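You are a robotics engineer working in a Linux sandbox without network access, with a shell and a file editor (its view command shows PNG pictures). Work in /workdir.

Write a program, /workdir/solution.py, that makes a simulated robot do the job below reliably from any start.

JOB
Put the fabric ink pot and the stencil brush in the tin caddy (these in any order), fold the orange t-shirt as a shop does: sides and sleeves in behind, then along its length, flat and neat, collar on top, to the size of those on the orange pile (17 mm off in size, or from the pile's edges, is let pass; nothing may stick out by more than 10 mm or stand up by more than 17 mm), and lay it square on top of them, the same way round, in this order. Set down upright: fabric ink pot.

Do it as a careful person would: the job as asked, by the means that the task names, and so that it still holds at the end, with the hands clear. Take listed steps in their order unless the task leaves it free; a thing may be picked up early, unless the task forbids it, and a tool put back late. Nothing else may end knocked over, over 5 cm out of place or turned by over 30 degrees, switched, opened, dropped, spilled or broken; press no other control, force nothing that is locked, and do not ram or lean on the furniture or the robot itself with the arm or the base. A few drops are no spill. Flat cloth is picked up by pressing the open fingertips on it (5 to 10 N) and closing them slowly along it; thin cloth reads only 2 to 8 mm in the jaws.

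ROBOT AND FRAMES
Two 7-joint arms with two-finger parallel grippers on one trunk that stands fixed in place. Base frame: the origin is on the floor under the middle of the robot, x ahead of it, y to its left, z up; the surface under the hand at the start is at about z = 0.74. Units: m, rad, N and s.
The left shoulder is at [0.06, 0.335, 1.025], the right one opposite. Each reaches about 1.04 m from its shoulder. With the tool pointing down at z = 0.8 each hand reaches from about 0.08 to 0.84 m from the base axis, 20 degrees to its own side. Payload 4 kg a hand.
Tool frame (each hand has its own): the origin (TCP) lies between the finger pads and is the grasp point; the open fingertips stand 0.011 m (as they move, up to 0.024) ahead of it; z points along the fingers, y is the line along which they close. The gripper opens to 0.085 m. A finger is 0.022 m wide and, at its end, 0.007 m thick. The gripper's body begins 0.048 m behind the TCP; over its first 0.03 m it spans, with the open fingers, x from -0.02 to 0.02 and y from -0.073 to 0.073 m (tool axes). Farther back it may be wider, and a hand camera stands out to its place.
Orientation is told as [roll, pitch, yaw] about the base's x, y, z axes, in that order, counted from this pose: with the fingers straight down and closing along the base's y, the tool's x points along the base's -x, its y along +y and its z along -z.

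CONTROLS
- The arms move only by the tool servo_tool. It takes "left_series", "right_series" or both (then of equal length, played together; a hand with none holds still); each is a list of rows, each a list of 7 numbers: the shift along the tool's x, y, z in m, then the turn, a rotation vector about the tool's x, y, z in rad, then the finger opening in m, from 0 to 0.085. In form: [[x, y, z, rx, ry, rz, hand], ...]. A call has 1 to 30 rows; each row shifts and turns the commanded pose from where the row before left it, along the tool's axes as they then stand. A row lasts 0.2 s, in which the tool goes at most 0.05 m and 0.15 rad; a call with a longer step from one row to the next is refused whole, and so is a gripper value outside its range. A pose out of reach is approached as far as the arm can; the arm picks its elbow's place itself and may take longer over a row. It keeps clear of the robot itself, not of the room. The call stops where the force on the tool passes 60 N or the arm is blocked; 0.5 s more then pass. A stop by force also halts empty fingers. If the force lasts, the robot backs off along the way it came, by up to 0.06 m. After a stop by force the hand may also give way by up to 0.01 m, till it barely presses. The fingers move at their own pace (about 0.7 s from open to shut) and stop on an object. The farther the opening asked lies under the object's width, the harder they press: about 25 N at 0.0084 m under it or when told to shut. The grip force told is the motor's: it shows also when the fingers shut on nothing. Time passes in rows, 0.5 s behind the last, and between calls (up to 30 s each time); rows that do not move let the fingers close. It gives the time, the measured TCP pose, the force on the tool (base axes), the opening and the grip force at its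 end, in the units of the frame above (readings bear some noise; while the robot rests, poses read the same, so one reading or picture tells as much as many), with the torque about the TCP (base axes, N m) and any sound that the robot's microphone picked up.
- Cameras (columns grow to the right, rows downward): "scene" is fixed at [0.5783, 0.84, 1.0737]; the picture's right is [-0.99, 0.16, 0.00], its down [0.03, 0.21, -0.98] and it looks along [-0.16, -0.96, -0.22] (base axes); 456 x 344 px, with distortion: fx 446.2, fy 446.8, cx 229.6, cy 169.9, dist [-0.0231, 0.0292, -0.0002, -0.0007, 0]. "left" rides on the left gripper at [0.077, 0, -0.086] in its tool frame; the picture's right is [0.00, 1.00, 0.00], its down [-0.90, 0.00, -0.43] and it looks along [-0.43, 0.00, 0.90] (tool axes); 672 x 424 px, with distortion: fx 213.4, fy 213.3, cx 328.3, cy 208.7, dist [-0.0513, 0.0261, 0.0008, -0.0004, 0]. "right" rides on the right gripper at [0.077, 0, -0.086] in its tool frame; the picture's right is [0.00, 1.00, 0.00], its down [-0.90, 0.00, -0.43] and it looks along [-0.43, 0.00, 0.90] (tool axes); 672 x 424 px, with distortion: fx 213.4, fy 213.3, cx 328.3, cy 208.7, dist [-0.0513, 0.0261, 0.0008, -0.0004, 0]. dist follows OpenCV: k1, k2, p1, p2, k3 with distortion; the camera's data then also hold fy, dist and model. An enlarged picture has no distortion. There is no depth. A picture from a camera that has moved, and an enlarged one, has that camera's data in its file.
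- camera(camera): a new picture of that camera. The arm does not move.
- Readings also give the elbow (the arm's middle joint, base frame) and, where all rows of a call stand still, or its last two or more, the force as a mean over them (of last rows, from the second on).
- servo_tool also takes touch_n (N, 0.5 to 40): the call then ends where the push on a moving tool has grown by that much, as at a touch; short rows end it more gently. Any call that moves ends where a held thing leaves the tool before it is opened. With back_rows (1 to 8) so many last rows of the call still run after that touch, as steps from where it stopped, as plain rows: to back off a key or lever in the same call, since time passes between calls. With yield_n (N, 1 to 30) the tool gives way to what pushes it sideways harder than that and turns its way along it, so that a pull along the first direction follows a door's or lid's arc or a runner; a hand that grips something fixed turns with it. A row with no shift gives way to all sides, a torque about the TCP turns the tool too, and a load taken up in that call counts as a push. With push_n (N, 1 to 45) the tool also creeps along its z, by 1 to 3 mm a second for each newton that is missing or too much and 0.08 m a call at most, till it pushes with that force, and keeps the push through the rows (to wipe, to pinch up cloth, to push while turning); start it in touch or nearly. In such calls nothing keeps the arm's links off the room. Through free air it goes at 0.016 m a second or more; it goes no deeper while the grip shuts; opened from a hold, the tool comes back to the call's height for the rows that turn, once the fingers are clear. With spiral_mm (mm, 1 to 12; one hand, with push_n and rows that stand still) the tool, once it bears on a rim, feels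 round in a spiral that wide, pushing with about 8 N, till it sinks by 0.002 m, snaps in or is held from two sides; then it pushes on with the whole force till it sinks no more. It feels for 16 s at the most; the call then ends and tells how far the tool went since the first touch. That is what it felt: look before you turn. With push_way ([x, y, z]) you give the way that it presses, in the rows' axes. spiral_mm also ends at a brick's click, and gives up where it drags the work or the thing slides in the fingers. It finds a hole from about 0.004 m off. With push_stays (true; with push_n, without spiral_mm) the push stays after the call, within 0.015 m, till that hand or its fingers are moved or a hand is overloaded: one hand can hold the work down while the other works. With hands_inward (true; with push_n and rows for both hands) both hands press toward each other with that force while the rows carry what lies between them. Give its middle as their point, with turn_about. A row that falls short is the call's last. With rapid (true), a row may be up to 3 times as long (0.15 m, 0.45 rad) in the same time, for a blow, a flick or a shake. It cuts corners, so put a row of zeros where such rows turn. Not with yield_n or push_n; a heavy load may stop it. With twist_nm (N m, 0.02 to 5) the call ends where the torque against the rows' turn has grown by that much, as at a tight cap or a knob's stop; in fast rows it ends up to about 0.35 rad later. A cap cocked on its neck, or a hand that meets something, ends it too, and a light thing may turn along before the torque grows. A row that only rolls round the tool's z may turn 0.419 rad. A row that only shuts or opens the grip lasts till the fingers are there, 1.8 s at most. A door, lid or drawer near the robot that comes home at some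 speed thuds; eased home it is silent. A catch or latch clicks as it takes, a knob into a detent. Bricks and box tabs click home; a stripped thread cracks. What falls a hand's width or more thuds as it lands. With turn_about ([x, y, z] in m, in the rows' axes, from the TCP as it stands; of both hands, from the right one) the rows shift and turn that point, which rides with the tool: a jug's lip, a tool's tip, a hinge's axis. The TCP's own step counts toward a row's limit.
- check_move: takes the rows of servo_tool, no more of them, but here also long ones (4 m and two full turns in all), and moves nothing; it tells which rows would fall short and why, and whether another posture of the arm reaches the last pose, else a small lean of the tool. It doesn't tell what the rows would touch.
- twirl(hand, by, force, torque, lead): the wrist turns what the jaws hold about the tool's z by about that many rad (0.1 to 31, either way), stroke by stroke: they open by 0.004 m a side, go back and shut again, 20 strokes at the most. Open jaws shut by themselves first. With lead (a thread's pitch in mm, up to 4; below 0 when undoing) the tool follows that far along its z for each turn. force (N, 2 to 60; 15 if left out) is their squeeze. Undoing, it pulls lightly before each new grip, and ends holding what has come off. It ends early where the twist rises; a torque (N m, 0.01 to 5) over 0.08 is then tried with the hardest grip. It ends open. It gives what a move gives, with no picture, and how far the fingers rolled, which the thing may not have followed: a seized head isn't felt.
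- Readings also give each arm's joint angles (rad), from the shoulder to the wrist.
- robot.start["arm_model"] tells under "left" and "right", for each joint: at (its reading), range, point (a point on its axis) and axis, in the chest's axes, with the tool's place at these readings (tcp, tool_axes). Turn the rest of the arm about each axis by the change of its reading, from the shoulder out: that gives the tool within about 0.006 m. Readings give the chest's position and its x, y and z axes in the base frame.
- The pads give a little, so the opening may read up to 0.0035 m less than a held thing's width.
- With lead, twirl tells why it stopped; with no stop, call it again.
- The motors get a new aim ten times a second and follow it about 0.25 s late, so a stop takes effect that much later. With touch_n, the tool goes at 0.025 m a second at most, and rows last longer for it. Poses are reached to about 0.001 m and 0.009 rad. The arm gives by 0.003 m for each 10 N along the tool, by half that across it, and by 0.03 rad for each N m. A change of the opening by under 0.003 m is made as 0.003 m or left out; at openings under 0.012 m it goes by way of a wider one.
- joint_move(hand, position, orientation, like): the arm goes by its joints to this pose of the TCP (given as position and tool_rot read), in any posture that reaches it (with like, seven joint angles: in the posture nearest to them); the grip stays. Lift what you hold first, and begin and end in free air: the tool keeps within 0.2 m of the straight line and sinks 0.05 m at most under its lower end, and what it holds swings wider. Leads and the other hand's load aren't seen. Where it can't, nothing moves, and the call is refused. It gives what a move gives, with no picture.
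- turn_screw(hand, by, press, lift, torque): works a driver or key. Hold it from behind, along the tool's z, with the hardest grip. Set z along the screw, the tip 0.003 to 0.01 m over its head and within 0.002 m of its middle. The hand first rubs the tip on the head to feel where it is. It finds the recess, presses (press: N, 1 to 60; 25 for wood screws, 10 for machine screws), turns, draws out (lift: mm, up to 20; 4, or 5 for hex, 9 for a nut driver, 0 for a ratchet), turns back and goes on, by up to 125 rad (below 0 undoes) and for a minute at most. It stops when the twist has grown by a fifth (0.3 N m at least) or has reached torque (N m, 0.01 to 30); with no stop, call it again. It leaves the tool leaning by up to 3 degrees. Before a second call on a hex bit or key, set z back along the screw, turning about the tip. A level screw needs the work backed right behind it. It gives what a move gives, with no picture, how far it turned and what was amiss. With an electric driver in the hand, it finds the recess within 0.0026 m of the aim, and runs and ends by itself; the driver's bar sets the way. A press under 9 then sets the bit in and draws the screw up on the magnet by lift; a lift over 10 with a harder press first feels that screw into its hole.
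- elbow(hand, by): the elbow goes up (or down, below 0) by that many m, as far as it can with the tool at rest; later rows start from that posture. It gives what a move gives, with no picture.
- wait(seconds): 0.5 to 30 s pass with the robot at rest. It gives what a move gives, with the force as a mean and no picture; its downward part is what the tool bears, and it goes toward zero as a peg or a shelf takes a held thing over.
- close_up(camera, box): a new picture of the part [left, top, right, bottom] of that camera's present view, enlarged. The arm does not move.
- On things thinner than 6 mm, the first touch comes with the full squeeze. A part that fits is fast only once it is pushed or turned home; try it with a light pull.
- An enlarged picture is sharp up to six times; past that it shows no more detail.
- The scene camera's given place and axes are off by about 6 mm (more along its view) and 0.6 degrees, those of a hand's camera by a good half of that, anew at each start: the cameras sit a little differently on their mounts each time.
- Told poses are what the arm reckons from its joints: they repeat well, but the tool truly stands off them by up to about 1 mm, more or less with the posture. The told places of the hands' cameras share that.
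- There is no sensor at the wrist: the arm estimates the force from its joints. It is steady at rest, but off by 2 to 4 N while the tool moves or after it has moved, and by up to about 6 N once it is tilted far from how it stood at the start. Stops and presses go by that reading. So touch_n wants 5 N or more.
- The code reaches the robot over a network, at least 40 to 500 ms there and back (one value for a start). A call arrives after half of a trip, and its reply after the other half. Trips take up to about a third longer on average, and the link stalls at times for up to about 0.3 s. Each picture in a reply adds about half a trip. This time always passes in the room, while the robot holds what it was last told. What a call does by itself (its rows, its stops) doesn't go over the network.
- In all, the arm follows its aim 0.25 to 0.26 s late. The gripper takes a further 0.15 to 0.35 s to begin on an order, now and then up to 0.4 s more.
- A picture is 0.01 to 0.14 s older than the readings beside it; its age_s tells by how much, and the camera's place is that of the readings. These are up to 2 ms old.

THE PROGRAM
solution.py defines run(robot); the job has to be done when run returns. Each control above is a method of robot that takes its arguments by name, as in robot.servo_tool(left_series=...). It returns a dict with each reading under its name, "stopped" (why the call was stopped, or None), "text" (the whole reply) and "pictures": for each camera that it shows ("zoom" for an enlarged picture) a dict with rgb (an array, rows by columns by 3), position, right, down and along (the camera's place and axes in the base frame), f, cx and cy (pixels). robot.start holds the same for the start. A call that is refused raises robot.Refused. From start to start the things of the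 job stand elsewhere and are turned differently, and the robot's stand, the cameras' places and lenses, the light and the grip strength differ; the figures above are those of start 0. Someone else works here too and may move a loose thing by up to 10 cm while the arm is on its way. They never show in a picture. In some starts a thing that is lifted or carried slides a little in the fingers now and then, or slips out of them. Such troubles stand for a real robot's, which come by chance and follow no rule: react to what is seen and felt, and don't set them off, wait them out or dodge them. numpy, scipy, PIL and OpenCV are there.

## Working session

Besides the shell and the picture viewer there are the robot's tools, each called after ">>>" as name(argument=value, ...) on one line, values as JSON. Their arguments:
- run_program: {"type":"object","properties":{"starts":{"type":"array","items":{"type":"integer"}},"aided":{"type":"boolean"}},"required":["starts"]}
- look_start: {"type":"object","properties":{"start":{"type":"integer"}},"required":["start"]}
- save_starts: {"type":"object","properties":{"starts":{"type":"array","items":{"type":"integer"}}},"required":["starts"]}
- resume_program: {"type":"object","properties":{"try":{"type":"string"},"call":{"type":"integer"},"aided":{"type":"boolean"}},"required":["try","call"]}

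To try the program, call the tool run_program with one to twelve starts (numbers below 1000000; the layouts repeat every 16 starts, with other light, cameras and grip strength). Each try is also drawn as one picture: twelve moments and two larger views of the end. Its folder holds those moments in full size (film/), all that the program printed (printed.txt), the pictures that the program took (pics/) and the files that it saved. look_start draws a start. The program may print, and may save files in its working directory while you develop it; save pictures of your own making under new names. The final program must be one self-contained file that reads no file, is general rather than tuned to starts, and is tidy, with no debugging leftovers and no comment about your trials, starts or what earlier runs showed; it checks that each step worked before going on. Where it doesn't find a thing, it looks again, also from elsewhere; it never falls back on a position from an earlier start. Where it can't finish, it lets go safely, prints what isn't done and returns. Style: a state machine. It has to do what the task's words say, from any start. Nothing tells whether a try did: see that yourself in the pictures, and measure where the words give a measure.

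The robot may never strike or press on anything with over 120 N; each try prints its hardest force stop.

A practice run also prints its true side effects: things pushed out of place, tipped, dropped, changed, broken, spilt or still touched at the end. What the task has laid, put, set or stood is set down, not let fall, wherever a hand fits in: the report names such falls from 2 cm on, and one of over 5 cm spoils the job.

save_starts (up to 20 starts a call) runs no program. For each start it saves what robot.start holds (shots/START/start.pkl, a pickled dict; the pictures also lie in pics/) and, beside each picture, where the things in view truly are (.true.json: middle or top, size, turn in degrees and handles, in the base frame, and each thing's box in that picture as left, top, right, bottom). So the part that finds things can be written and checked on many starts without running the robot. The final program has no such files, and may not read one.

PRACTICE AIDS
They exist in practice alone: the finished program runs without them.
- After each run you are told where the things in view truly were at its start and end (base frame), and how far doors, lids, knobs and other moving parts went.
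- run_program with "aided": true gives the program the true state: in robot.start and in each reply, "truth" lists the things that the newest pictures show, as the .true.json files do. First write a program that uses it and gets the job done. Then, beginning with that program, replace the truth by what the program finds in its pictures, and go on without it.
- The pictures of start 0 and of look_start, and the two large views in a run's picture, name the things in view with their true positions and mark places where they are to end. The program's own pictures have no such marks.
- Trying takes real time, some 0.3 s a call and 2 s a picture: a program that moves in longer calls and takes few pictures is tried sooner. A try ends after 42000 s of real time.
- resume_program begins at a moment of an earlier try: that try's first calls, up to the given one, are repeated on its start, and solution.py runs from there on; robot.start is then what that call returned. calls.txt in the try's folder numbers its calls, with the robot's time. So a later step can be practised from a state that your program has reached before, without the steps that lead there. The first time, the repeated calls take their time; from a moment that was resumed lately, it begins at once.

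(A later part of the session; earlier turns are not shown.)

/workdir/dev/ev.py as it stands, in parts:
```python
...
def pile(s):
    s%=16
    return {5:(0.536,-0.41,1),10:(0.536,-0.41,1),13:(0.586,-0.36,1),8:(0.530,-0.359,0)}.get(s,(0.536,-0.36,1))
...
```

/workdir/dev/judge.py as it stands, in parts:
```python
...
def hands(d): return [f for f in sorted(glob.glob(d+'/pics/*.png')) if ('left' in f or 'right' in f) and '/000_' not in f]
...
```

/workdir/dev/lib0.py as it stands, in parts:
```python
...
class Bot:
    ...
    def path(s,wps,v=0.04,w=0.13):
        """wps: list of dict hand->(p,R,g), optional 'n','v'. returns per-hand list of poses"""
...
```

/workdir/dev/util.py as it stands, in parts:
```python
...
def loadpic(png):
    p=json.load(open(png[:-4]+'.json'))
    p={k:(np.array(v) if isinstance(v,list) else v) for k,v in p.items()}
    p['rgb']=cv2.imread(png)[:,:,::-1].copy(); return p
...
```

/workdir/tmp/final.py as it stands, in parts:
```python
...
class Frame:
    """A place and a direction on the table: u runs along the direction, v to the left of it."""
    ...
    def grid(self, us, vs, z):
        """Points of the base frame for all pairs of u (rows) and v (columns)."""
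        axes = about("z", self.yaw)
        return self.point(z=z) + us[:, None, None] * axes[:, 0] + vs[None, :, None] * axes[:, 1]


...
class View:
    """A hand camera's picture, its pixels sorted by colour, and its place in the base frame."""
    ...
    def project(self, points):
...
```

View /workdir/tmp/v.png

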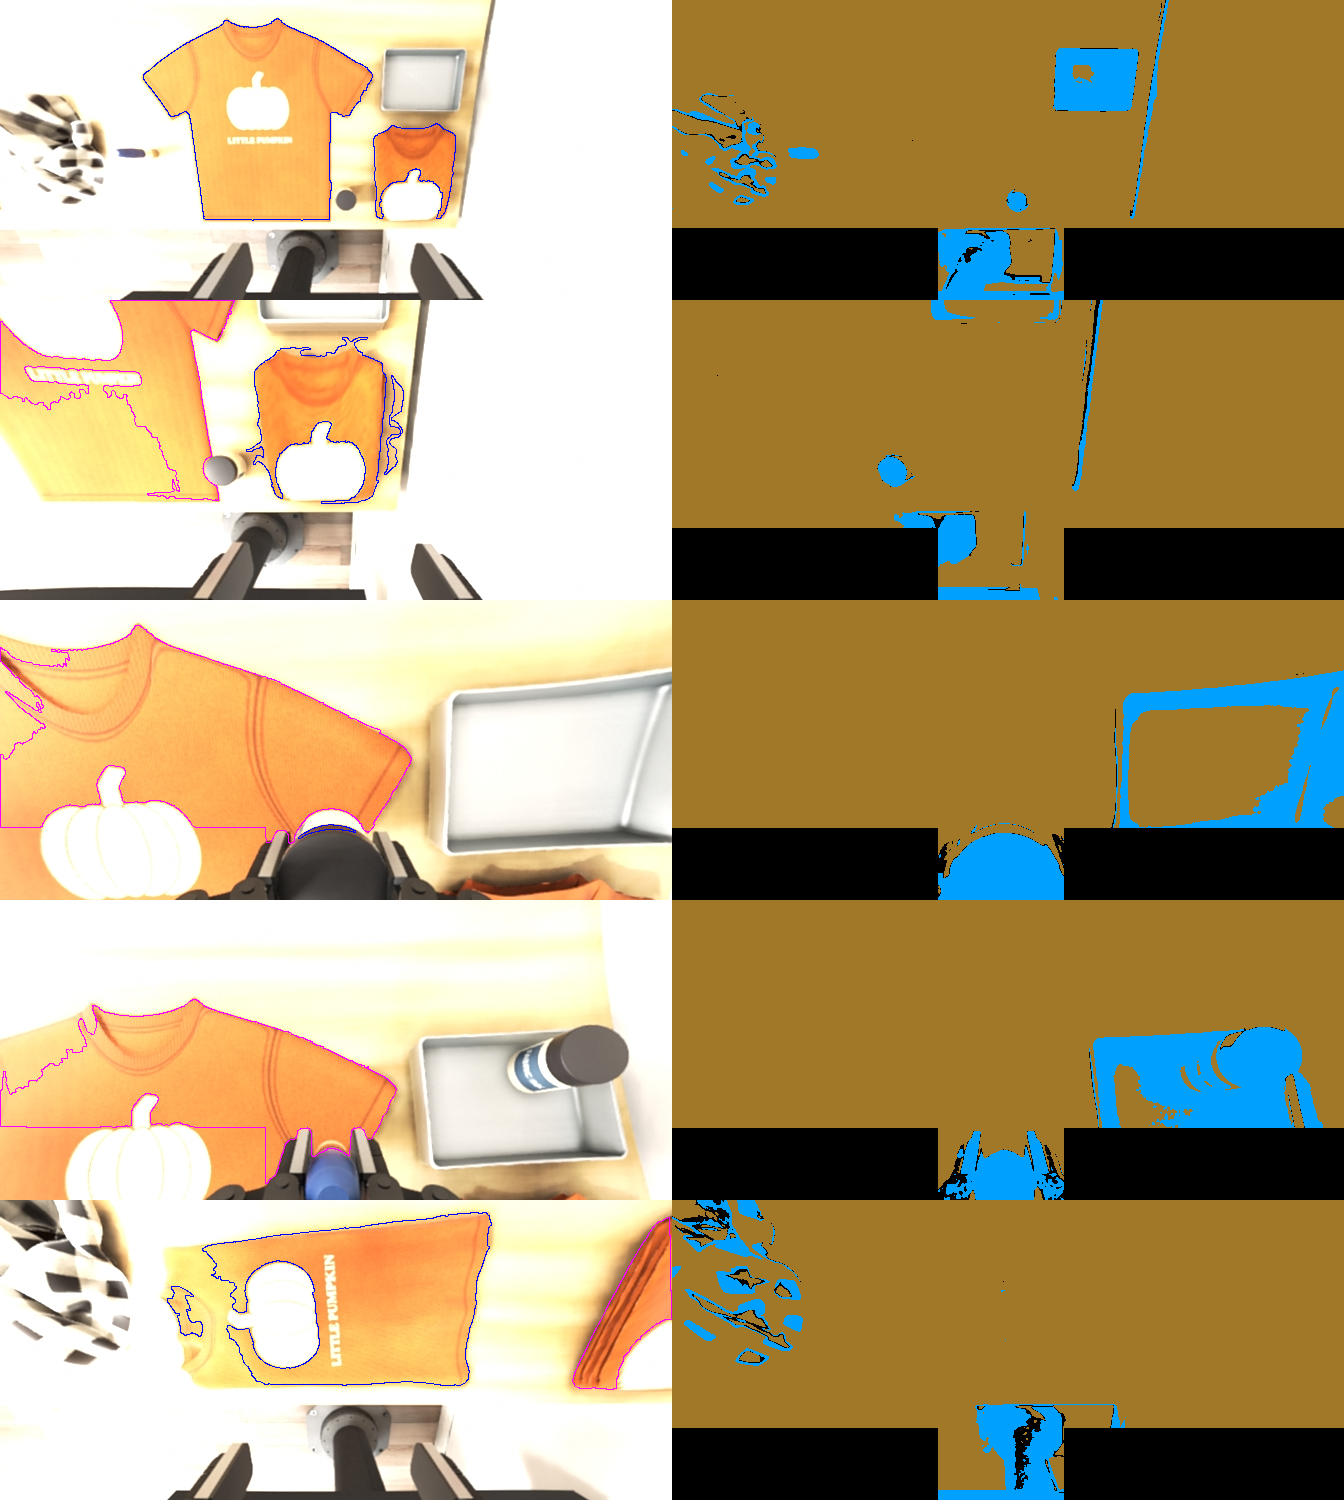

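```bash
cd /workdir; cat > tmp/b.py <<'E'
import sys; sys.path.insert(0,'dev')
from judge import *
R=[]
for d in sorted(glob.glob('runs/0[34]*_start*')):
    H=hands(d)
    if len(H)<8: continue
    row=[]
    for f in H[:2]:
        p=loadpic(f); v=View('x',p,0.085,np.zeros(6),0); s=int(d.split('start')[1]); from ev import pile; x,y,_=pile(s)
        g=lambda a,b,h=0.03:np.median(cv2.remap(p['rgb'],*np.moveaxis(v.project(Frame(x+a,y+b).grid(np.arange(-h,h,.004),np.arange(-h,h,.004),0.745)).astype(np.float32),2,0),cv2.INTER_LINEAR).reshape(-1,3),0)
        row+=[*g(-0.03,0.355)]
    R.append((d[5:],row))
R.sort(key=lambda r:-r[1][4]); print(len(R))
for n,r in R[:9]+R[-3:]: print(n,np.array(r,int))
A=np.array([r for _,r in R]); print(np.percentile(A[:,4],[0,5,25,50,75,95,100]),np.percentile(A[:,1],[0,5,25,50,75,95,100]),np.corrcoef(A[:,1],A[:,4])[0,1])
d='runs/045_start662'
for n,pts in (('018',[(60,170),(120,130),(190,60),(275,80),(330,110),(395,110),(350,42),(255,152),(240,60),(410,60),(320,15)]),('111',[(180,130),(175,70),(215,110),(230,160),(420,100),(530,100),(300,20),(300,192),(490,150),(140,100)]),('040',[(520,150),(600,130),(420,150),(500,50),(550,265),(200,130)])):
    im=cv2.blur(loadpic(f'{d}/pics/{n}_right.png')['rgb'],(5,5)).astype(float)
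    for x,y in pts: c=im[y,x]; print(n,(x,y),c.astype(int),'r %.2f gb %.2f'%(np.log((c[0]+6)/(c[1]+6)),np.log((c[1]+6)/(c[2]+6))))
E
python3 tmp/b.py
```

```text
132
045_start662 [181 111  53 255 189  95]
045_start655 [195 120  58 255 169  82]
039_start402 [197 118  57 254 155  79]
039_start410 [207 120  59 245 150  77]
039_start400 [223 137  70 234 146  75]
042_start618 [179 107  50 239 146  69]
043_start629 [186 110  52 254 146  68]
030_start9 [224 135  64 241 144  69]
031_start9 [224 136  64 241 144  69]
037_start307 [182 106  52 145  83  39]
030_start2 [193 115  56 127  76  35]
031_start2 [192 114  56 127  76  35]
[ 76.    89.65 102.   111.   125.25 144.9  189.  ] [ 82.    92.55 105.   112.   121.   134.   138.  ] 0.36074409291848936
018 (60, 170) [255 249 150] r 0.02 gb 0.49
018 (120, 130) [255 233 129] r 0.09 gb 0.57
018 (190, 60) [255 165  83] r 0.42 gb 0.65
018 (275, 80) [255 158  66] r 0.46 gb 0.82
018 (330, 110) [255 175  73] r 0.37 gb 0.83
018 (395, 110) [253 202 131] r 0.22 gb 0.42
018 (350, 42) [253 209 137] r 0.19 gb 0.41
018 (255, 152) [241 182 113] r 0.27 gb 0.46
018 (240, 60) [255 255 255] r 0.00 gb 0.00
018 (410, 60) [255 255 237] r 0.00 gb 0.07
018 (320, 15) [254 252 244] r 0.01 gb 0.03
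111 (180, 130) [252 220 141] r 0.13 gb 0.43
111 (175, 70) [255 246 141] r 0.04 gb 0.54
111 (215, 110) [255 247 148] r 0.03 gb 0.50
111 (230, 160) [254 240 133] r 0.06 gb 0.57
111 (420, 100) [254 178  88] r 0.35 gb 0.67
111 (530, 100) [255 255 197] r 0.00 gb 0.25
111 (300, 20) [255 255 231] r 0.00 gb 0.10
111 (300, 192) [255 255 255] r 0.00 gb 0.00
111 (490, 150) [255 255 242] r 0.00 gb 0.05
111 (140, 100) [255 255 255] r 0.00 gb 0.00
040 (520, 150) [255 255 249] r 0.00 gb 0.02
040 (600, 130) [250 248 242] r 0.01 gb 0.02
040 (420, 150) [252 222 158] r 0.12 gb 0.33
040 (500, 50) [255 255 208] r 0.00 gb 0.20
040 (550, 265) [224 189 129] r 0.17 gb 0.37
040 (200, 130) [254 185  93] r 0.31 gb 0.66
```

```bash
cd /workdir && ls && wc -l src/*.py && cat src/p1_base.py src/p2_view.py
```

```text
build.sh
dev
pics
runs
shots
solution.py
src
start0
tmp
   85 src/p1_base.py
  196 src/p2_view.py
  221 src/p3_find.py
  167 src/p4_arms.py
  497 src/p5_job.py
 1166 total
"""Put the ink pot and the stencil brush in the caddy, fold the t-shirt and lay it on the pile.

The job is a state machine (class Job). All places come from the hand cameras.
Lengths are in metres. Angles are in degrees, except where the robot reads or is told them.
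"""
from dataclasses import dataclass, replace
from typing import NamedTuple

import cv2
import numpy as np
from scipy.optimize import least_squares, minimize
from scipy.spatial import cKDTree
from scipy.spatial.transform import Rotation

HANDS = ("left", "right")
TABLE_Z = 0.74
CLOTH_Z = TABLE_Z + 0.005                    # top of the shirt as it lies open
OPEN = 0.085
TIP_AHEAD = 0.0225                           # fingertips ahead of the TCP, jaws nearly shut
FINGER_HALF_WIDTH = 0.011
CAMERA_IN_TOOL = np.array([0.077, 0.0, -0.086])
FINGERS_DOWN = np.diag([-1.0, 1.0, -1.0])    # tool axes at roll = pitch = yaw = 0
UP = np.array([0.0, 0.0, 1.0])


class Trouble(Exception):
    """A step did not work."""


# ---------------------------------------------------------------- geometry

def about(axis, angle):
    return Rotation.from_euler(axis, angle, degrees=True).as_matrix()


def heading(angle):
    return about("z", angle)[:, 0]


def azimuth(vector):
    return float(np.degrees(np.arctan2(vector[1], vector[0])))


def wrap(angle, period=360.0):
    return (angle + period / 2) % period - period / 2


def hand_axes(turn=0.0, lean=0.0, tilt=0.0, flipped=False):
    """Tool axes with the fingers down and the camera on the side that `turn` points to.

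    The hand leans back from that side by `lean` (about the line along which the jaws close) and
    sideways by `tilt`. `flipped` puts the camera on the side that the hand leans to.
    """
    spin = about("z", 0 if flipped else 180)
    return about("z", turn) @ about("x", tilt) @ about("y", -lean) @ spin @ FINGERS_DOWN


@dataclass(frozen=True)
class Frame:
    """A place and a direction on the table: u runs along the direction, v to the left of it."""
    x: float
    y: float
    yaw: float = 0.0

    def point(self, u=0.0, v=0.0, z=0.0):
        return np.array([self.x, self.y, z]) + about("z", self.yaw) @ [u, v, 0.0]

    def moved(self, u=0.0, v=0.0, turn=0.0):
        x, y, _ = self.point(u, v)
        return Frame(x, y, self.yaw + turn)

    def local(self, points):
        return (np.asarray(points)[..., :2] - [self.x, self.y]) @ about("z", self.yaw)[:2, :2]

    def grid(self, us, vs, z):
        """Points of the base frame for all pairs of u (rows) and v (columns)."""
        axes = about("z", self.yaw)
        return self.point(z=z) + us[:, None, None] * axes[:, 0] + vs[None, :, None] * axes[:, 1]


def robust_line(s, t):
    """Offset and slope of the line t = offset + slope * s, with little regard for outliers."""
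    fit = least_squares(lambda c: c[0] + c[1] * s - t, [np.median(t), 0.0], loss="soft_l1", f_scale=0.001)
    return fit.x


# ---------------------------------------------------------------- pictures

FINGER_SLOPE = 0.09      # below this slope of a ray, the hand's own fingers stand in the picture
PALM_SLOPE = 0.5         # and below this one the gap between them ends
DARK_NOISE = 6           # added to each channel, so that the colours of dark pixels are steady


def colour_cast(picture):
    """How much warmer than usual a camera shows things, judged by the gripper's black palm."""
    row, column = round(picture["cy"] + 0.9 * picture["f"]), round(picture["cx"])
    red, _, blue = np.mean(picture["rgb"][row - 17:row + 17, column - 40:column + 40], axis=(0, 1)) + DARK_NOISE
    return 0.65 * (np.log(red / blue) - 0.18)


class View:
    """A hand camera's picture, its pixels sorted by colour, and its place in the base frame."""

    def __init__(self, hand, picture, opening, mount, cast):
        self.hand = hand
        self.mount = mount
        self.told_position = np.array(picture["position"], float)
        self.told_axes = np.column_stack([picture["right"], picture["down"], picture["along"]])
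        self.focal = np.array([picture["f"], picture.get("fy", picture["f"])], float)
        self.centre = np.array([picture["cx"], picture["cy"]], float)
        self.dist = np.array(picture.get("dist", np.zeros(5)), float)

        rgb = cv2.GaussianBlur(np.asarray(picture["rgb"], np.float32), (0, 0), 0.8) + DARK_NOISE
        red, green, blue = np.moveaxis(rgb, 2, 0)
        rows, columns = np.indices(red.shape)
        across = np.abs(columns - self.centre[0]) / self.focal[0]
        below = (rows - self.centre[1]) / self.focal[1]
        between_fingers = (across < opening / 0.24 - 0.06) & (below < PALM_SLOPE)
        self.clear = (below < FINGER_SLOPE) | between_fingers

        redness, warmth = np.log(red / green), np.log(red / blue) - np.float32(cast)
        glare = np.clip((red - 245) / 12, 0, 1)      # where red is cut off, orange shows paler than it is
        self.redness = np.maximum(redness, glare * np.minimum(0.85 * redness + 0.35 * warmth, 0.5))
        cloth = (self.redness > 0.36) & (warmth > 0.8) & self.clear
        seen = cloth.sum() > 500
        self.cloth_redness = np.median(self.redness[cloth]) - 0.18 if seen else 0.32
        cloth_green = np.median(green[cloth]) if seen else 0.65 * np.median(green[self.clear])
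        shade = np.log(green / cloth_green)
        blue = (warmth < -0.17) & self.clear
        beside_blue = cv2.dilate(blue.astype(np.uint8), np.ones((5, 5), np.uint8)) > 0
        dark = (warmth < 0.45) & (shade < -0.3) & self.clear
        self.masks = {
            "blue": blue,
            "bluish": ((warmth < -0.1) | (beside_blue & (warmth < 0.12)) | (dark & (warmth < 0.2))) & self.clear,
            "dark": dark & ~beside_blue,
            "grey": (warmth < 0.22) & (shade < 0.5) & (glare < 0.5) & self.clear,
            "warm": ((warmth > 0.25) | (glare > 0.5)) & self.clear,
        }

    def pose(self, mount=None):
        """The camera's place and axes, with the turn and shift on its mount allowed for."""
        mount = self.mount if mount is None else mount
        return self.told_position + self.told_axes @ mount[3:], self.told_axes @ cv2.Rodrigues(mount[:3])[0]

    def project(self, points):
        position, axes = self.pose()
        seen = (np.asarray(points) - position) @ axes
        x, y = np.moveaxis(seen[..., :2] / np.maximum(seen[..., 2:], 1e-3), -1, 0)
        k1, k2, p1, p2, k3 = self.dist
        r2 = np.minimum(x * x + y * y, 6.0)
        gain = 1 + r2 * (k1 + r2 * (k2 + r2 * k3))
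        bent = [x * gain + 2 * p1 * x * y + p2 * (r2 + 2 * x * x), y * gain + p1 * (r2 + 2 * y * y) + 2 * p2 * x * y]
        return np.clip(np.stack(bent, -1) * self.focal + self.centre, -5000, 5000)

    def ground(self, pixels, z, mount=None):
        """Where the rays of these pixels meet the level z."""
        position, axes = self.pose(mount)
        bent = ((np.asarray(pixels, float) - self.centre) / self.focal).reshape(-1, 1, 2)
        slopes = cv2.undistortPoints(bent, np.eye(3), self.dist).reshape(-1, 2)
        rays = np.column_stack([slopes, np.ones(len(slopes))]) @ axes.T
        return position + rays * ((z - position[2]) / np.minimum(rays[:, 2], -1e-3))[:, None]

    def sample(self, image, points):
        """The values of a picture-sized array at a grid of points; zero outside the picture."""
        pixels = self.project(points).astype(np.float32)
        return cv2.remap(image.astype(np.float32), pixels[..., 0], pixels[..., 1], cv2.INTER_LINEAR)

    def cloth_outlines(self, z):
        """The orange patches, largest first, as (outline at level z, whether it is wholly in view)."""
        scale = 3
        fine = cv2.resize(self.redness * self.clear, None, fx=scale, fy=scale, interpolation=cv2.INTER_LINEAR)
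        inner = cv2.erode(self.clear.astype(np.uint8), np.ones((5, 5), np.uint8), borderValue=0)
        patches = []
        for rough in contours(fine > self.cloth_redness):
            inside = cv2.fillPoly(np.zeros(fine.shape, np.uint8), [rough], 1) > 0
            level = np.median(fine[inside & (fine > self.cloth_redness)]) - 0.17      # leaves out its shadow
            for pixels in contours(inside & (fine > level)):
                whole = inner[pixels[:, 1] // scale, pixels[:, 0] // scale].all()
                patches.append((self.ground((pixels + 0.5) / scale - 0.5, z)[:, :2], whole))
        return sorted(patches, key=lambda patch: -area(patch[0]))

    def cloth_at(self, point, z):
        """The outline of the orange patch with its middle near this point, if it is wholly in view."""
        for outline, whole in self.cloth_outlines(z):
            if whole and np.linalg.norm(middle(convex(outline)) - point[:2]) < 0.1:
                return outline
        return None


def contours(mask):
    """The pixels round each large patch of a mask."""
    mask = cv2.morphologyEx(mask.astype(np.uint8), cv2.MORPH_OPEN, np.ones((5, 5), np.uint8))
    return [line[:, 0] for line in cv2.findContours(mask, cv2.RETR_EXTERNAL, cv2.CHAIN_APPROX_NONE)[0] if len(line) > 300]


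def area(outline):
    return cv2.contourArea(outline.astype(np.float32))


def middle(outline):
    moments = cv2.moments(outline.astype(np.float32))
    return np.array([moments["m10"], moments["m01"]]) / moments["m00"]


def convex(outline):
    """The convex hull of an outline, with a point at every millimetre."""
    corners = cv2.convexHull(outline.astype(np.float32))[:, 0].astype(float)
    return np.vstack([np.linspace(a, b, int(np.linalg.norm(b - a) / 0.001) + 1, endpoint=False)
                      for a, b in zip(corners, np.roll(corners, -1, axis=0))])


def match_features(first, second, outline, z, patch=20, reach=30):
    """Pairs of pixels in two views that show the same spots of the cloth inside an outline."""
    step, margin = 0.001, (patch + reach + 8) * 0.001
    low, high = outline.min(0) - margin, outline.max(0) + margin
    points = Frame(0, 0).grid(np.arange(low[0], high[0], step), np.arange(low[1], high[1], step), z)
    plans = [view.sample(np.minimum(view.redness, view.cloth_redness + 0.12), points) for view in (first, second)]
    box = np.ones((2 * patch + 3,) * 2, np.uint8)
    usable = [cv2.erode((view.sample(view.clear, points) > 0.99).astype(np.uint8), box) for view in (first, second)]
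    region = np.zeros(points.shape[:2], np.uint8)
    cv2.fillPoly(region, [np.round((outline - low) / step)[:, ::-1].astype(np.int32)], 1)
    region = cv2.dilate(region, np.ones((7, 7), np.uint8)) & usable[0]
    corners = cv2.goodFeaturesToTrack(plans[0], 60, 0.03, 12, mask=region, blockSize=15)
    here, there = [], []
    for column, row in [] if corners is None else corners[:, 0].astype(int):
        template = plans[0][row - patch:row + patch + 1, column - patch:column + patch + 1]
        size = patch + reach
        score = cv2.matchTemplate(plans[1][row - size:row + size + 1, column - size:column + size + 1],
                                  template, cv2.TM_CCOEFF_NORMED)
        i, j = np.unravel_index(score.argmax(), score.shape)
        if score[i, j] > 0.85 and 0 < min(i, j) and max(i, j) < 2 * reach and usable[1][row + i - reach, column + j - reach]:
            shift = [i - reach + peak_offset(score[i - 1:i + 2, j]), j - reach + peak_offset(score[i, j - 1:j + 2]), 0]
            here.append(points[row, column])
            there.append(points[row, column] + step * np.array(shift))
    return first.project(np.reshape(here, (-1, 3))), second.project(np.reshape(there, (-1, 3)))


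def peak_offset(three):
    return 0.5 * (three[0] - three[2]) / min(three[0] - 2 * three[1] + three[2], -1e-9)


def fit_mounts(views, outline):
    """How each camera truly sits on its mount, such that all views agree on the flat shirt.

    Returns the corrections by hand and the disagreement that is left.
    """
    pairs = [(a, b, *match_features(a, b, outline, CLOTH_Z)) for i, a in enumerate(views) for b in views[i + 1:]]
    pairs = [pair for pair in pairs if len(pair[2]) >= 5]
    if len(pairs) < len(views):
        raise Trouble("too little of the shirt is seen to true the cameras")
    spread = np.tile([0.006] * 3 + [0.0035] * 3, 2)

    def mounts_of(x):
        return dict(zip(HANDS, np.split(x * spread, 2)))

    def gaps(x):
        mounts = mounts_of(x)
        return np.concatenate([(a.ground(p, CLOTH_Z, mounts[a.hand]) - b.ground(q, CLOTH_Z, mounts[b.hand]))[:, :2].ravel()
                               for a, b, p, q in pairs])

    fit = least_squares(lambda x: np.r_[gaps(x) / 0.001, x], np.zeros(12), loss="soft_l1")
    return mounts_of(fit.x), float(np.median(np.abs(gaps(fit.x))))


def height_of_cloth(first, second, outline):
    """The level at which two views agree best on the cloth inside an outline."""
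    centre, half = middle(outline), 0.42 * np.ptp(outline, axis=0)
    spans = [np.arange(-h, h, 0.002) for h in half]

    def likeness(z):
        points = Frame(*centre).grid(*spans, z)
        both = np.minimum(first.sample(first.clear, points), second.sample(second.clear, points)) > 0.99
        if both.mean() < 0.5:
            return 0.0
        return np.corrcoef(*(view.sample(view.redness, points)[both] for view in (first, second)))[0, 1]

    level = max(np.arange(TABLE_Z, TABLE_Z + 0.12, 0.001), key=likeness)
    if likeness(level) < 0.7:
        raise Trouble("the top of the pile is not seen from two sides")
    return float(level)
```

```bash
cd /workdir && cat src/p3_find.py
```

```text
# ---------------------------------------------------------------- the shirt, the pile and the caddy

@dataclass(frozen=True)
class Panel:
    """A flat thing: its frame lies in its middle, with u along its length."""
    frame: Frame
    length: float
    width: float
    top: float = CLOTH_Z

    @property
    def foot(self):
        """Its frame, moved to the middle of the end where u is least."""
        return self.frame.moved(u=-self.length / 2)

    def distance(self, point):
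        """How far a point lies outside it, seen from above; below zero inside."""
        return float(np.max(np.abs(self.frame.local(point)) - [self.length / 2, self.width / 2]))


def measure_shirt(outline):
    """The open shirt as a panel as wide as its body, with u from the hem to the collar."""
    points = outline[::3]
    tree = cKDTree(outline)
    centre = Frame(*middle(outline))

    def lopsidedness(x):
        frame = centre.moved(turn=x[0]).moved(v=x[1] / 100)
        mirrored = frame.local(points) * [1, -1] @ about("z", frame.yaw)[:2, :2].T + [frame.x, frame.y]
        return np.minimum(tree.query(mirrored)[0], 0.02).mean()

    rough = min(range(-90, 90, 3), key=lambda turn: lopsidedness([turn, 0]))
    fit = minimize(lopsidedness, [rough, 0], method="Nelder-Mead",
                   options={"initial_simplex": [[rough, 0], [rough + 1, 0], [rough, 0.3]], "xatol": 0.01})
    frame = centre.moved(turn=fit.x[0]).moved(v=fit.x[1] / 100)
    u, v = frame.local(outline).T
    if u[np.abs(v).argmax()] < 0:            # the sleeves are at the collar's end
        frame, u, v = frame.moved(turn=180), -u, -v
    hem = np.median(u[(u < 0) & (np.abs(v) < 0.1)])
    body = (u > hem + 0.02) & (u < hem + 0.15)
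    shirt = Panel(frame.moved(u=(hem + u.max()) / 2), u.max() - hem, 2 * np.median(np.abs(v[body])))
    return shirt if fit.fun < 0.005 and 0.3 < shirt.length < 0.6 and np.ptp(v) > shirt.width + 0.05 else None


def side_line(outline, frame, side, span):
    """The edge on one side (1 left, -1 right) of a frame's u axis as a line v = offset + slope * u."""
    u, v = frame.local(outline).T
    chosen = (u > span[0]) & (u < span[1]) & (side * v > 0)
    if chosen.sum() < 20:
        raise Trouble("an edge of the cloth is not where it should be")
    return robust_line(u[chosen], v[chosen])


def midline(outline, yaw):
    """A frame on the line midway between the side edges of folded cloth, and the width there."""
    frame = Frame(*middle(outline), yaw)
    for _ in range(2):
        u = frame.local(outline)[:, 0]
        left, right = (side_line(outline, frame, side, (u.min() + 0.025, u.max() - 0.04)) for side in (1, -1))
        frame = frame.moved(v=(left[0] + right[0]) / 2, turn=np.degrees(left[1] + right[1]) / 2)
    return frame, left[0] - right[0]


def measure_strip(outline, yaw):
    """The shirt with both sides folded in, with u from the hem to the collar."""
    frame, width = midline(outline, yaw)
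    u, v = frame.local(outline).T
    hem = np.median(u[(u < 0) & (np.abs(v) < 0.4 * width)])
    return Panel(frame.moved(u=(hem + u.max()) / 2), u.max() - hem, width)


def measure_stack(outline, yaw, top):
    """The box round a folded shirt, whose print may reach its edge; u runs about along `yaw`."""
    outline = convex(outline)
    frame, _ = midline(outline, yaw)
    seen = frame.local(outline)
    return Panel(frame.moved(*(seen.min(0) + seen.max(0)) / 2), *np.ptp(seen, axis=0), top)


CADDY = Panel(Frame(0, 0), length=0.12, width=0.17, top=TABLE_Z + 0.03)
CADDY_FLOOR_Z = TABLE_Z + 0.003
CADDY_WALL = 0.007


def find_caddy(view, near, reach):
    """The grey rectangle of the caddy's size with wood around it, within `reach` of a frame."""
    step, border = 0.002, 0.014
    inside = np.ones((round(CADDY.length / step), round(CADDY.width / step)), np.float32)
    inside = np.pad(inside, round(border / step))
    ring = 1 - inside
    span = np.arange(-reach - 0.1, reach + 0.1, step)

    def best_at(turn):
        frame = Frame(near.x, near.y, turn)
        points = frame.grid(span, span, CADDY.top)
        grey, wood, clear = (view.sample(mask, points) for mask in (view.masks["grey"], view.masks["warm"], view.clear))

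        def total(image, kernel):
            return cv2.matchTemplate(image, kernel, cv2.TM_CCORR) / kernel.sum()

        filled = total(clear - 2 * wood, inside) / np.maximum(total(clear, inside), 0.6)
        framed = total(wood - grey, ring) / np.maximum(total(clear, ring), 0.5)
        score = (filled + framed) / 2 * (total(grey, inside) > 0.25)
        i, j = np.unravel_index(score.argmax(), score.shape)
        offset = span[0] + step * (np.array([i, j]) + (np.array(inside.shape) - 1) / 2)
        return score[i, j], frame.moved(*offset)

    def best_of(turns):
        return max((best_at(turn) for turn in turns), key=lambda found: found[0])

    score, frame = best_of(best_of(range(-90, 90, 10))[1].yaw + np.arange(-6, 7, 1.5))
    return replace(CADDY, frame=frame) if score > 0.6 else None


# ---------------------------------------------------------------- the pot and the brush

@dataclass(frozen=True)
class Kind:
    """A round thing, known in a picture by one part of one colour."""
    name: str
    height: float
    radius: float
    core: str                # the View's mask that shows the core of that part
    colours: tuple           # and those that show all of it, on one ground or another
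    profile: tuple           # that part: (distance from the thing's middle along its axis, radius)
    hold: float              # where along its axis it is gripped


POT = Kind("fabric ink pot", 0.052, 0.024, "dark", ("dark",), ((0.015, 0.0235), (0.026, 0.0235)), 0.012)
BRUSH = Kind("stencil brush", 0.094, 0.012, "blue", ("bluish", "blue"),
             ((-0.006, 0.011), (0.012, 0.012), (0.043, 0.008), (0.047, 0.005)), 0.012)


@dataclass(frozen=True)
class Thing:
    """A pot or brush on the table or over it. When it lies, the frame's u runs from its foot to its top."""
    kind: Kind
    frame: Frame
    upright: bool
    floor: float = TABLE_Z

    def point(self, along=0.0):
        if self.upright:
            return self.frame.point(z=self.floor + self.kind.height / 2 + along)
        return self.frame.point(u=along, z=self.floor + self.kind.radius)

    def surface(self):
        """Points all over the coloured part."""
        angles = np.linspace(0, 2 * np.pi, 20, endpoint=False)[:, None]
        first = heading(self.frame.yaw) if self.upright else UP
        circle = np.cos(angles) * first + np.sin(angles) * heading(self.frame.yaw + 90)
        return np.vstack([self.point(along) + radius * circle for along, radius in self.kind.profile])


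def agreement(thing, view, least_in_view=0.6):
    """Overlap (0 to 1) of the thing's coloured part with that colour in the picture."""
    hull = cv2.convexHull(view.project(thing.surface()).astype(np.float32))[:, 0]
    border = 0.2 * np.sqrt(area(hull)) + 2
    low = np.maximum(hull.min(0) - border, 0).astype(int)
    high = np.minimum(hull.max(0) + border + 1, view.clear.shape[::-1]).astype(int)
    if (high - low).min() < 4:
        return 0.0
    size, scale = high - low, 4
    fine = np.zeros(size[::-1] * scale, np.uint8)
    cv2.fillConvexPoly(fine, np.round(((hull - low + 0.5) * scale - 0.5) * 16).astype(np.int32), 255, shift=4)
    window = np.s_[low[1]:high[1], low[0]:high[0]]
    model = cv2.resize(fine, tuple(map(int, size)), interpolation=cv2.INTER_AREA) / 255 * view.clear[window]
    if model.sum() < least_in_view * area(hull) + 1:
        return 0.0
    masks = (view.masks[colour][window] for colour in thing.kind.colours)
    return max(np.minimum(model, seen).sum() / np.maximum(model, seen).sum() for seen in masks)


def mean_agreement(thing, views):
    """The agreement in the two views that show the thing best."""
    return np.mean(sorted(agreement(thing, view) for view in views)[-2:])


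def guesses(kind, view):
    """For each patch of the right colour and about the right size, the poses that could show so."""
    mask = cv2.morphologyEx(view.masks[kind.core].astype(np.uint8), cv2.MORPH_OPEN, np.ones((3, 3), np.uint8))
    _, _, stats, centres = cv2.connectedComponentsWithStats(mask)
    along = np.mean([ring[0] for ring in kind.profile])
    for size, centre in zip(stats[1:, cv2.CC_STAT_AREA], centres[1:]):
        for upright, yaw in [(True, 0)] + [(False, yaw) for yaw in range(0, 360, 20)]:
            offset = Thing(kind, Frame(0, 0, yaw), upright).point(along)
            x, y, _ = view.ground([centre], offset[2])[0] - offset
            thing = Thing(kind, Frame(x, y, yaw), upright)
            if not 0.25 < size / (area(cv2.convexHull(view.project(thing.surface()).astype(np.float32))) + 1) < 4:
                break
            yield thing


def settle(thing, views):
    """The pose near this one that agrees best with the views."""
    def posed(x):
        turn = 0 if thing.upright else 3 * x[2]
        return replace(thing, frame=thing.frame.moved(x[0] / 1000, x[1] / 1000, turn))

    fit = minimize(lambda x: -mean_agreement(posed(x), views), np.zeros(3), method="Nelder-Mead",
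                   options={"initial_simplex": np.vstack([np.zeros(3), 3 * np.eye(3)]), "xatol": 0.2, "fatol": 0.002})
    return -fit.fun, posed(fit.x)


def find_thing(kind, views, near, reach, upright=None):
    """The pot or brush within `reach` of a point, as all these views show it; None if they don't."""
    found = [thing for view in views for thing in guesses(kind, view)
             if np.linalg.norm(thing.point()[:2] - near[:2]) < reach and upright in (None, thing.upright)]
    found.sort(key=lambda thing: -mean_agreement(thing, views))
    best = [thing for thing in found if thing.upright][:2] + [thing for thing in found if not thing.upright][:4]
    score, thing = max((settle(thing, views) for thing in best), key=lambda fit: fit[0], default=(0, None))
    return thing if score > 0.55 else None


def sag_of(thing, view):
    """How much lower than this the hand's own camera sees a thing that the hand holds."""
    poses = [replace(thing, frame=thing.frame.moved(u=ahead), floor=thing.floor - sag)
             for sag in np.arange(-0.004, 0.031, 0.002) for ahead in np.arange(-0.009, 0.01, 0.0015)]
    return thing.floor - max(poses, key=lambda pose: agreement(pose, view, 0.2)).floor
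```

```bash
cd /workdir && cat src/p4_arms.py
```

```text
# ---------------------------------------------------------------- the arms

class Aim(NamedTuple):
    """Where a hand is to go; what is None stays as it is."""
    position: np.ndarray = None
    axes: np.ndarray = None
    opening: float = None


def tips_at(point, axes, opening=None):
    """The aim that brings the fingertips to a point; a leaning finger's lower corner to its level."""
    corner = FINGER_HALF_WIDTH * abs(axes[2, 0])
    return Aim(point + corner * UP - TIP_AHEAD * axes[:, 2], axes, opening)


def camera_over(point, height, turn=0.0, lean=5.5):
    """The aim that centres the part of a hand's picture that is clear of the fingers on a point.

    With the usual lean the camera then stands right over the point; with more it stands back.
    """
    axes = hand_axes(turn, lean)
    back = height * (np.tan(np.radians(19.5 + lean)) - np.tan(np.radians(30.5 - lean))) / 2
    camera = np.array([point[0], point[1], TABLE_Z + height]) - back * heading(turn)
    return Aim(camera - axes @ CAMERA_IN_TOOL, axes, OPEN)


def jaws(opening, hands=HANDS, rows=1):
    return {**{hand: Aim(opening=opening) for hand in hands}, "rows": rows}


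class Arms:
    """Moves the hands through stations: dicts of an Aim for each hand, and maybe "step" or "rows"."""

    def __init__(self, robot):
        self.robot = robot
        self.readings = dict(robot.start)
        self.asked = {hand: min(OPEN, robot.start[hand + "_grip_width"]) for hand in HANDS}
        self.mounts = {hand: np.zeros(6) for hand in HANDS}
        self.casts = {}

    def call(self, control, **arguments):
        try:
            reply = getattr(self.robot, control)(**arguments)
        except self.robot.Refused as refusal:
            raise Trouble(f"{control} was refused: {refusal}") from refusal
        self.readings.update(reply)
        return reply

    def aim(self, hand):
        """The hand as it stands."""
        axes = Rotation.from_euler("xyz", self.readings[hand + "_tool_rot"]).as_matrix() @ FINGERS_DOWN
        return Aim(np.array(self.readings[hand + "_position"], float), axes, self.asked[hand])

    def width(self, hand):
        return self.readings[hand + "_grip_width"]

    def holds(self, hand):
        return self.width(hand) > self.asked[hand] + 0.002

    def look(self, hand):
        picture = self.call("camera", camera=hand)["pictures"][hand]
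        cast = self.casts.setdefault(hand, colour_cast(picture))
        return View(hand, picture, self.width(hand), self.mounts[hand], cast)

    def poses_through(self, stations, step):
        """For each row, the aims of the hands that the stations name."""
        now = {hand: self.aim(hand) for hand in HANDS if any(hand in station for station in stations)}
        poses = []
        for station in stations:
            goal = {hand: Aim(*(old if new is None else new for old, new in zip(aim, station.get(hand, Aim()))))
                    for hand, aim in now.items()}
            turns = {hand: Rotation.from_matrix(now[hand].axes.T @ goal[hand].axes).as_rotvec() for hand in now}
            needs = [np.linalg.norm(goal[hand].position - now[hand].position) / station.get("step", step) for hand in now]
            needs += [np.linalg.norm(turn) / station.get("turn", 0.13) for turn in turns.values()]
            count = max(station.get("rows", 1), int(np.ceil(max(needs) - 1e-6)))
            for share in np.arange(1, count + 1) / count:
                poses.append({hand: Aim(aim.position + share * (goal[hand].position - aim.position),
                                        aim.axes @ Rotation.from_rotvec(share * turns[hand]).as_matrix(),
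                                        aim.opening + share * (goal[hand].opening - aim.opening))
                              for hand, aim in now.items()})
            now = goal
        return poses

    def play(self, poses, **options):
        """Sends the poses as rows. Returns why the robot stopped, or None."""
        last = {hand: self.aim(hand) for hand in poses[0]}
        for first in range(0, len(poses), 30):
            series = {hand + "_series": [] for hand in last}
            for pose in poses[first:first + 30]:
                for hand, aim in pose.items():
                    shift = last[hand].axes.T @ (aim.position - last[hand].position)
                    turn = Rotation.from_matrix(last[hand].axes.T @ aim.axes).as_rotvec()
                    self.asked[hand] = float(np.clip(aim.opening, 0.0, OPEN))
                    series[hand + "_series"].append([*shift.tolist(), *turn.tolist(), self.asked[hand]])
                    last[hand] = aim
            stopped = self.call("servo_tool", **series, **options)["stopped"]
            if stopped:
                return stopped
        return None

    def miss(self, pose):
        return max(np.linalg.norm(self.aim(hand).position - aim.position) for hand, aim in pose.items())

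    def move(self, *stations, step=0.04, **options):
        """Goes through the stations and comes to rest at the last."""
        poses = self.poses_through((*stations, {"rows": 2}), step)
        stopped = self.play(poses, **options)
        if stopped or self.miss(poses[-1]) > 0.015:
            raise Trouble(stopped or "a hand did not get where it was sent")

    def feel(self, station, force):
        """Goes slowly toward a station until a hand touches something. Returns the way that is left."""
        poses = self.poses_through([station], 0.005)
        self.play(poses, touch_n=force)
        return self.miss(poses[-1])

    def press(self, *stations, force):
        """Works the jaws while the hands press. Cloth that gives way in them ends the call; they then go on."""
        stopped = self.play(self.poses_through(stations, 0.04), push_n=force)
        if stopped and "left the tool" in stopped:
            stopped = self.play(self.poses_through([{**stations[-1], "rows": 3}], 0.04), push_n=force)
        if stopped:
            raise Trouble(stopped)

    def forward(self, hand, angles):
        """The TCP, the tool's axes and a point on each joint, at these joint angles."""
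        model = self.robot.start["arm_model"][hand]
        axes, shift, joints = np.eye(3), np.array(self.robot.start["chest position"], float), []
        for angle, at, point, axis in zip(angles, model["at"], np.array(model["point"]), np.array(model["axis"])):
            joints.append(axes @ point + shift)
            turn = cv2.Rodrigues(axis * (angle - at))[0]
            shift, axes = shift + axes @ (point - turn @ point), axes @ turn
        return axes @ model["tcp"] + shift, axes @ np.array(model["tool_axes"]).T, np.array(joints)

    def shoulder(self, hand):
        return self.forward(hand, self.readings[hand + "_joint angles"])[2][1]

    def reaches(self, hand, aim):
        """Whether the wrist can stand where this aim needs it with the elbow still bent."""
        tcp, _, joints = self.forward(hand, self.readings[hand + "_joint angles"])
        shoulder, elbow, wrist = joints[[1, 3, 5]]
        needed = aim.position - np.linalg.norm(tcp - wrist) * aim.axes[:, 2]
        return np.linalg.norm(needed - shoulder) < np.linalg.norm(elbow - shoulder) + np.linalg.norm(wrist - elbow) - 0.03

    def swing(self, hand, aim, elbow_out=0.0):
        """Goes to an aim by the joints, in the elbow-up posture, swivelled outward by `elbow_out`."""
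        if self.miss({hand: aim}) < 0.002:
            return
        swivel = np.radians(elbow_out if hand == "left" else -elbow_out)

        def error(angles):
            tcp, axes, joints = self.forward(hand, angles)
            reach = (joints[5] - joints[1]) / np.linalg.norm(joints[5] - joints[1])
            side = np.cross(UP, reach) / np.linalg.norm(np.cross(UP, reach))
            elbow = joints[3] - joints[1]
            return np.r_[tcp - aim.position, 0.3 * cv2.Rodrigues(axes.T @ aim.axes)[0].ravel(),
                         0.1 * (np.arctan2(elbow @ side, elbow @ np.cross(reach, side)) - swivel)]

        limits = [-3, -2.1, -3, 0.05, -3, 0.02, -6], [3, 2.1, 3, 2.5, 3, 2.0, 6]
        like = wrap(least_squares(error, [0, 0.7, 0, 1.4, 0, 1.0, 0], bounds=limits, max_nfev=60).x, 2 * np.pi)
        orientation = Rotation.from_matrix(aim.axes @ FINGERS_DOWN).as_euler("xyz")
        stopped = self.call("joint_move", hand=hand, position=aim.position.tolist(),
                            orientation=orientation.tolist(), like=like.tolist())["stopped"]
        if stopped or self.miss({hand: aim}) > 0.015:
            raise Trouble(stopped or "a hand did not get where it was sent")
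```

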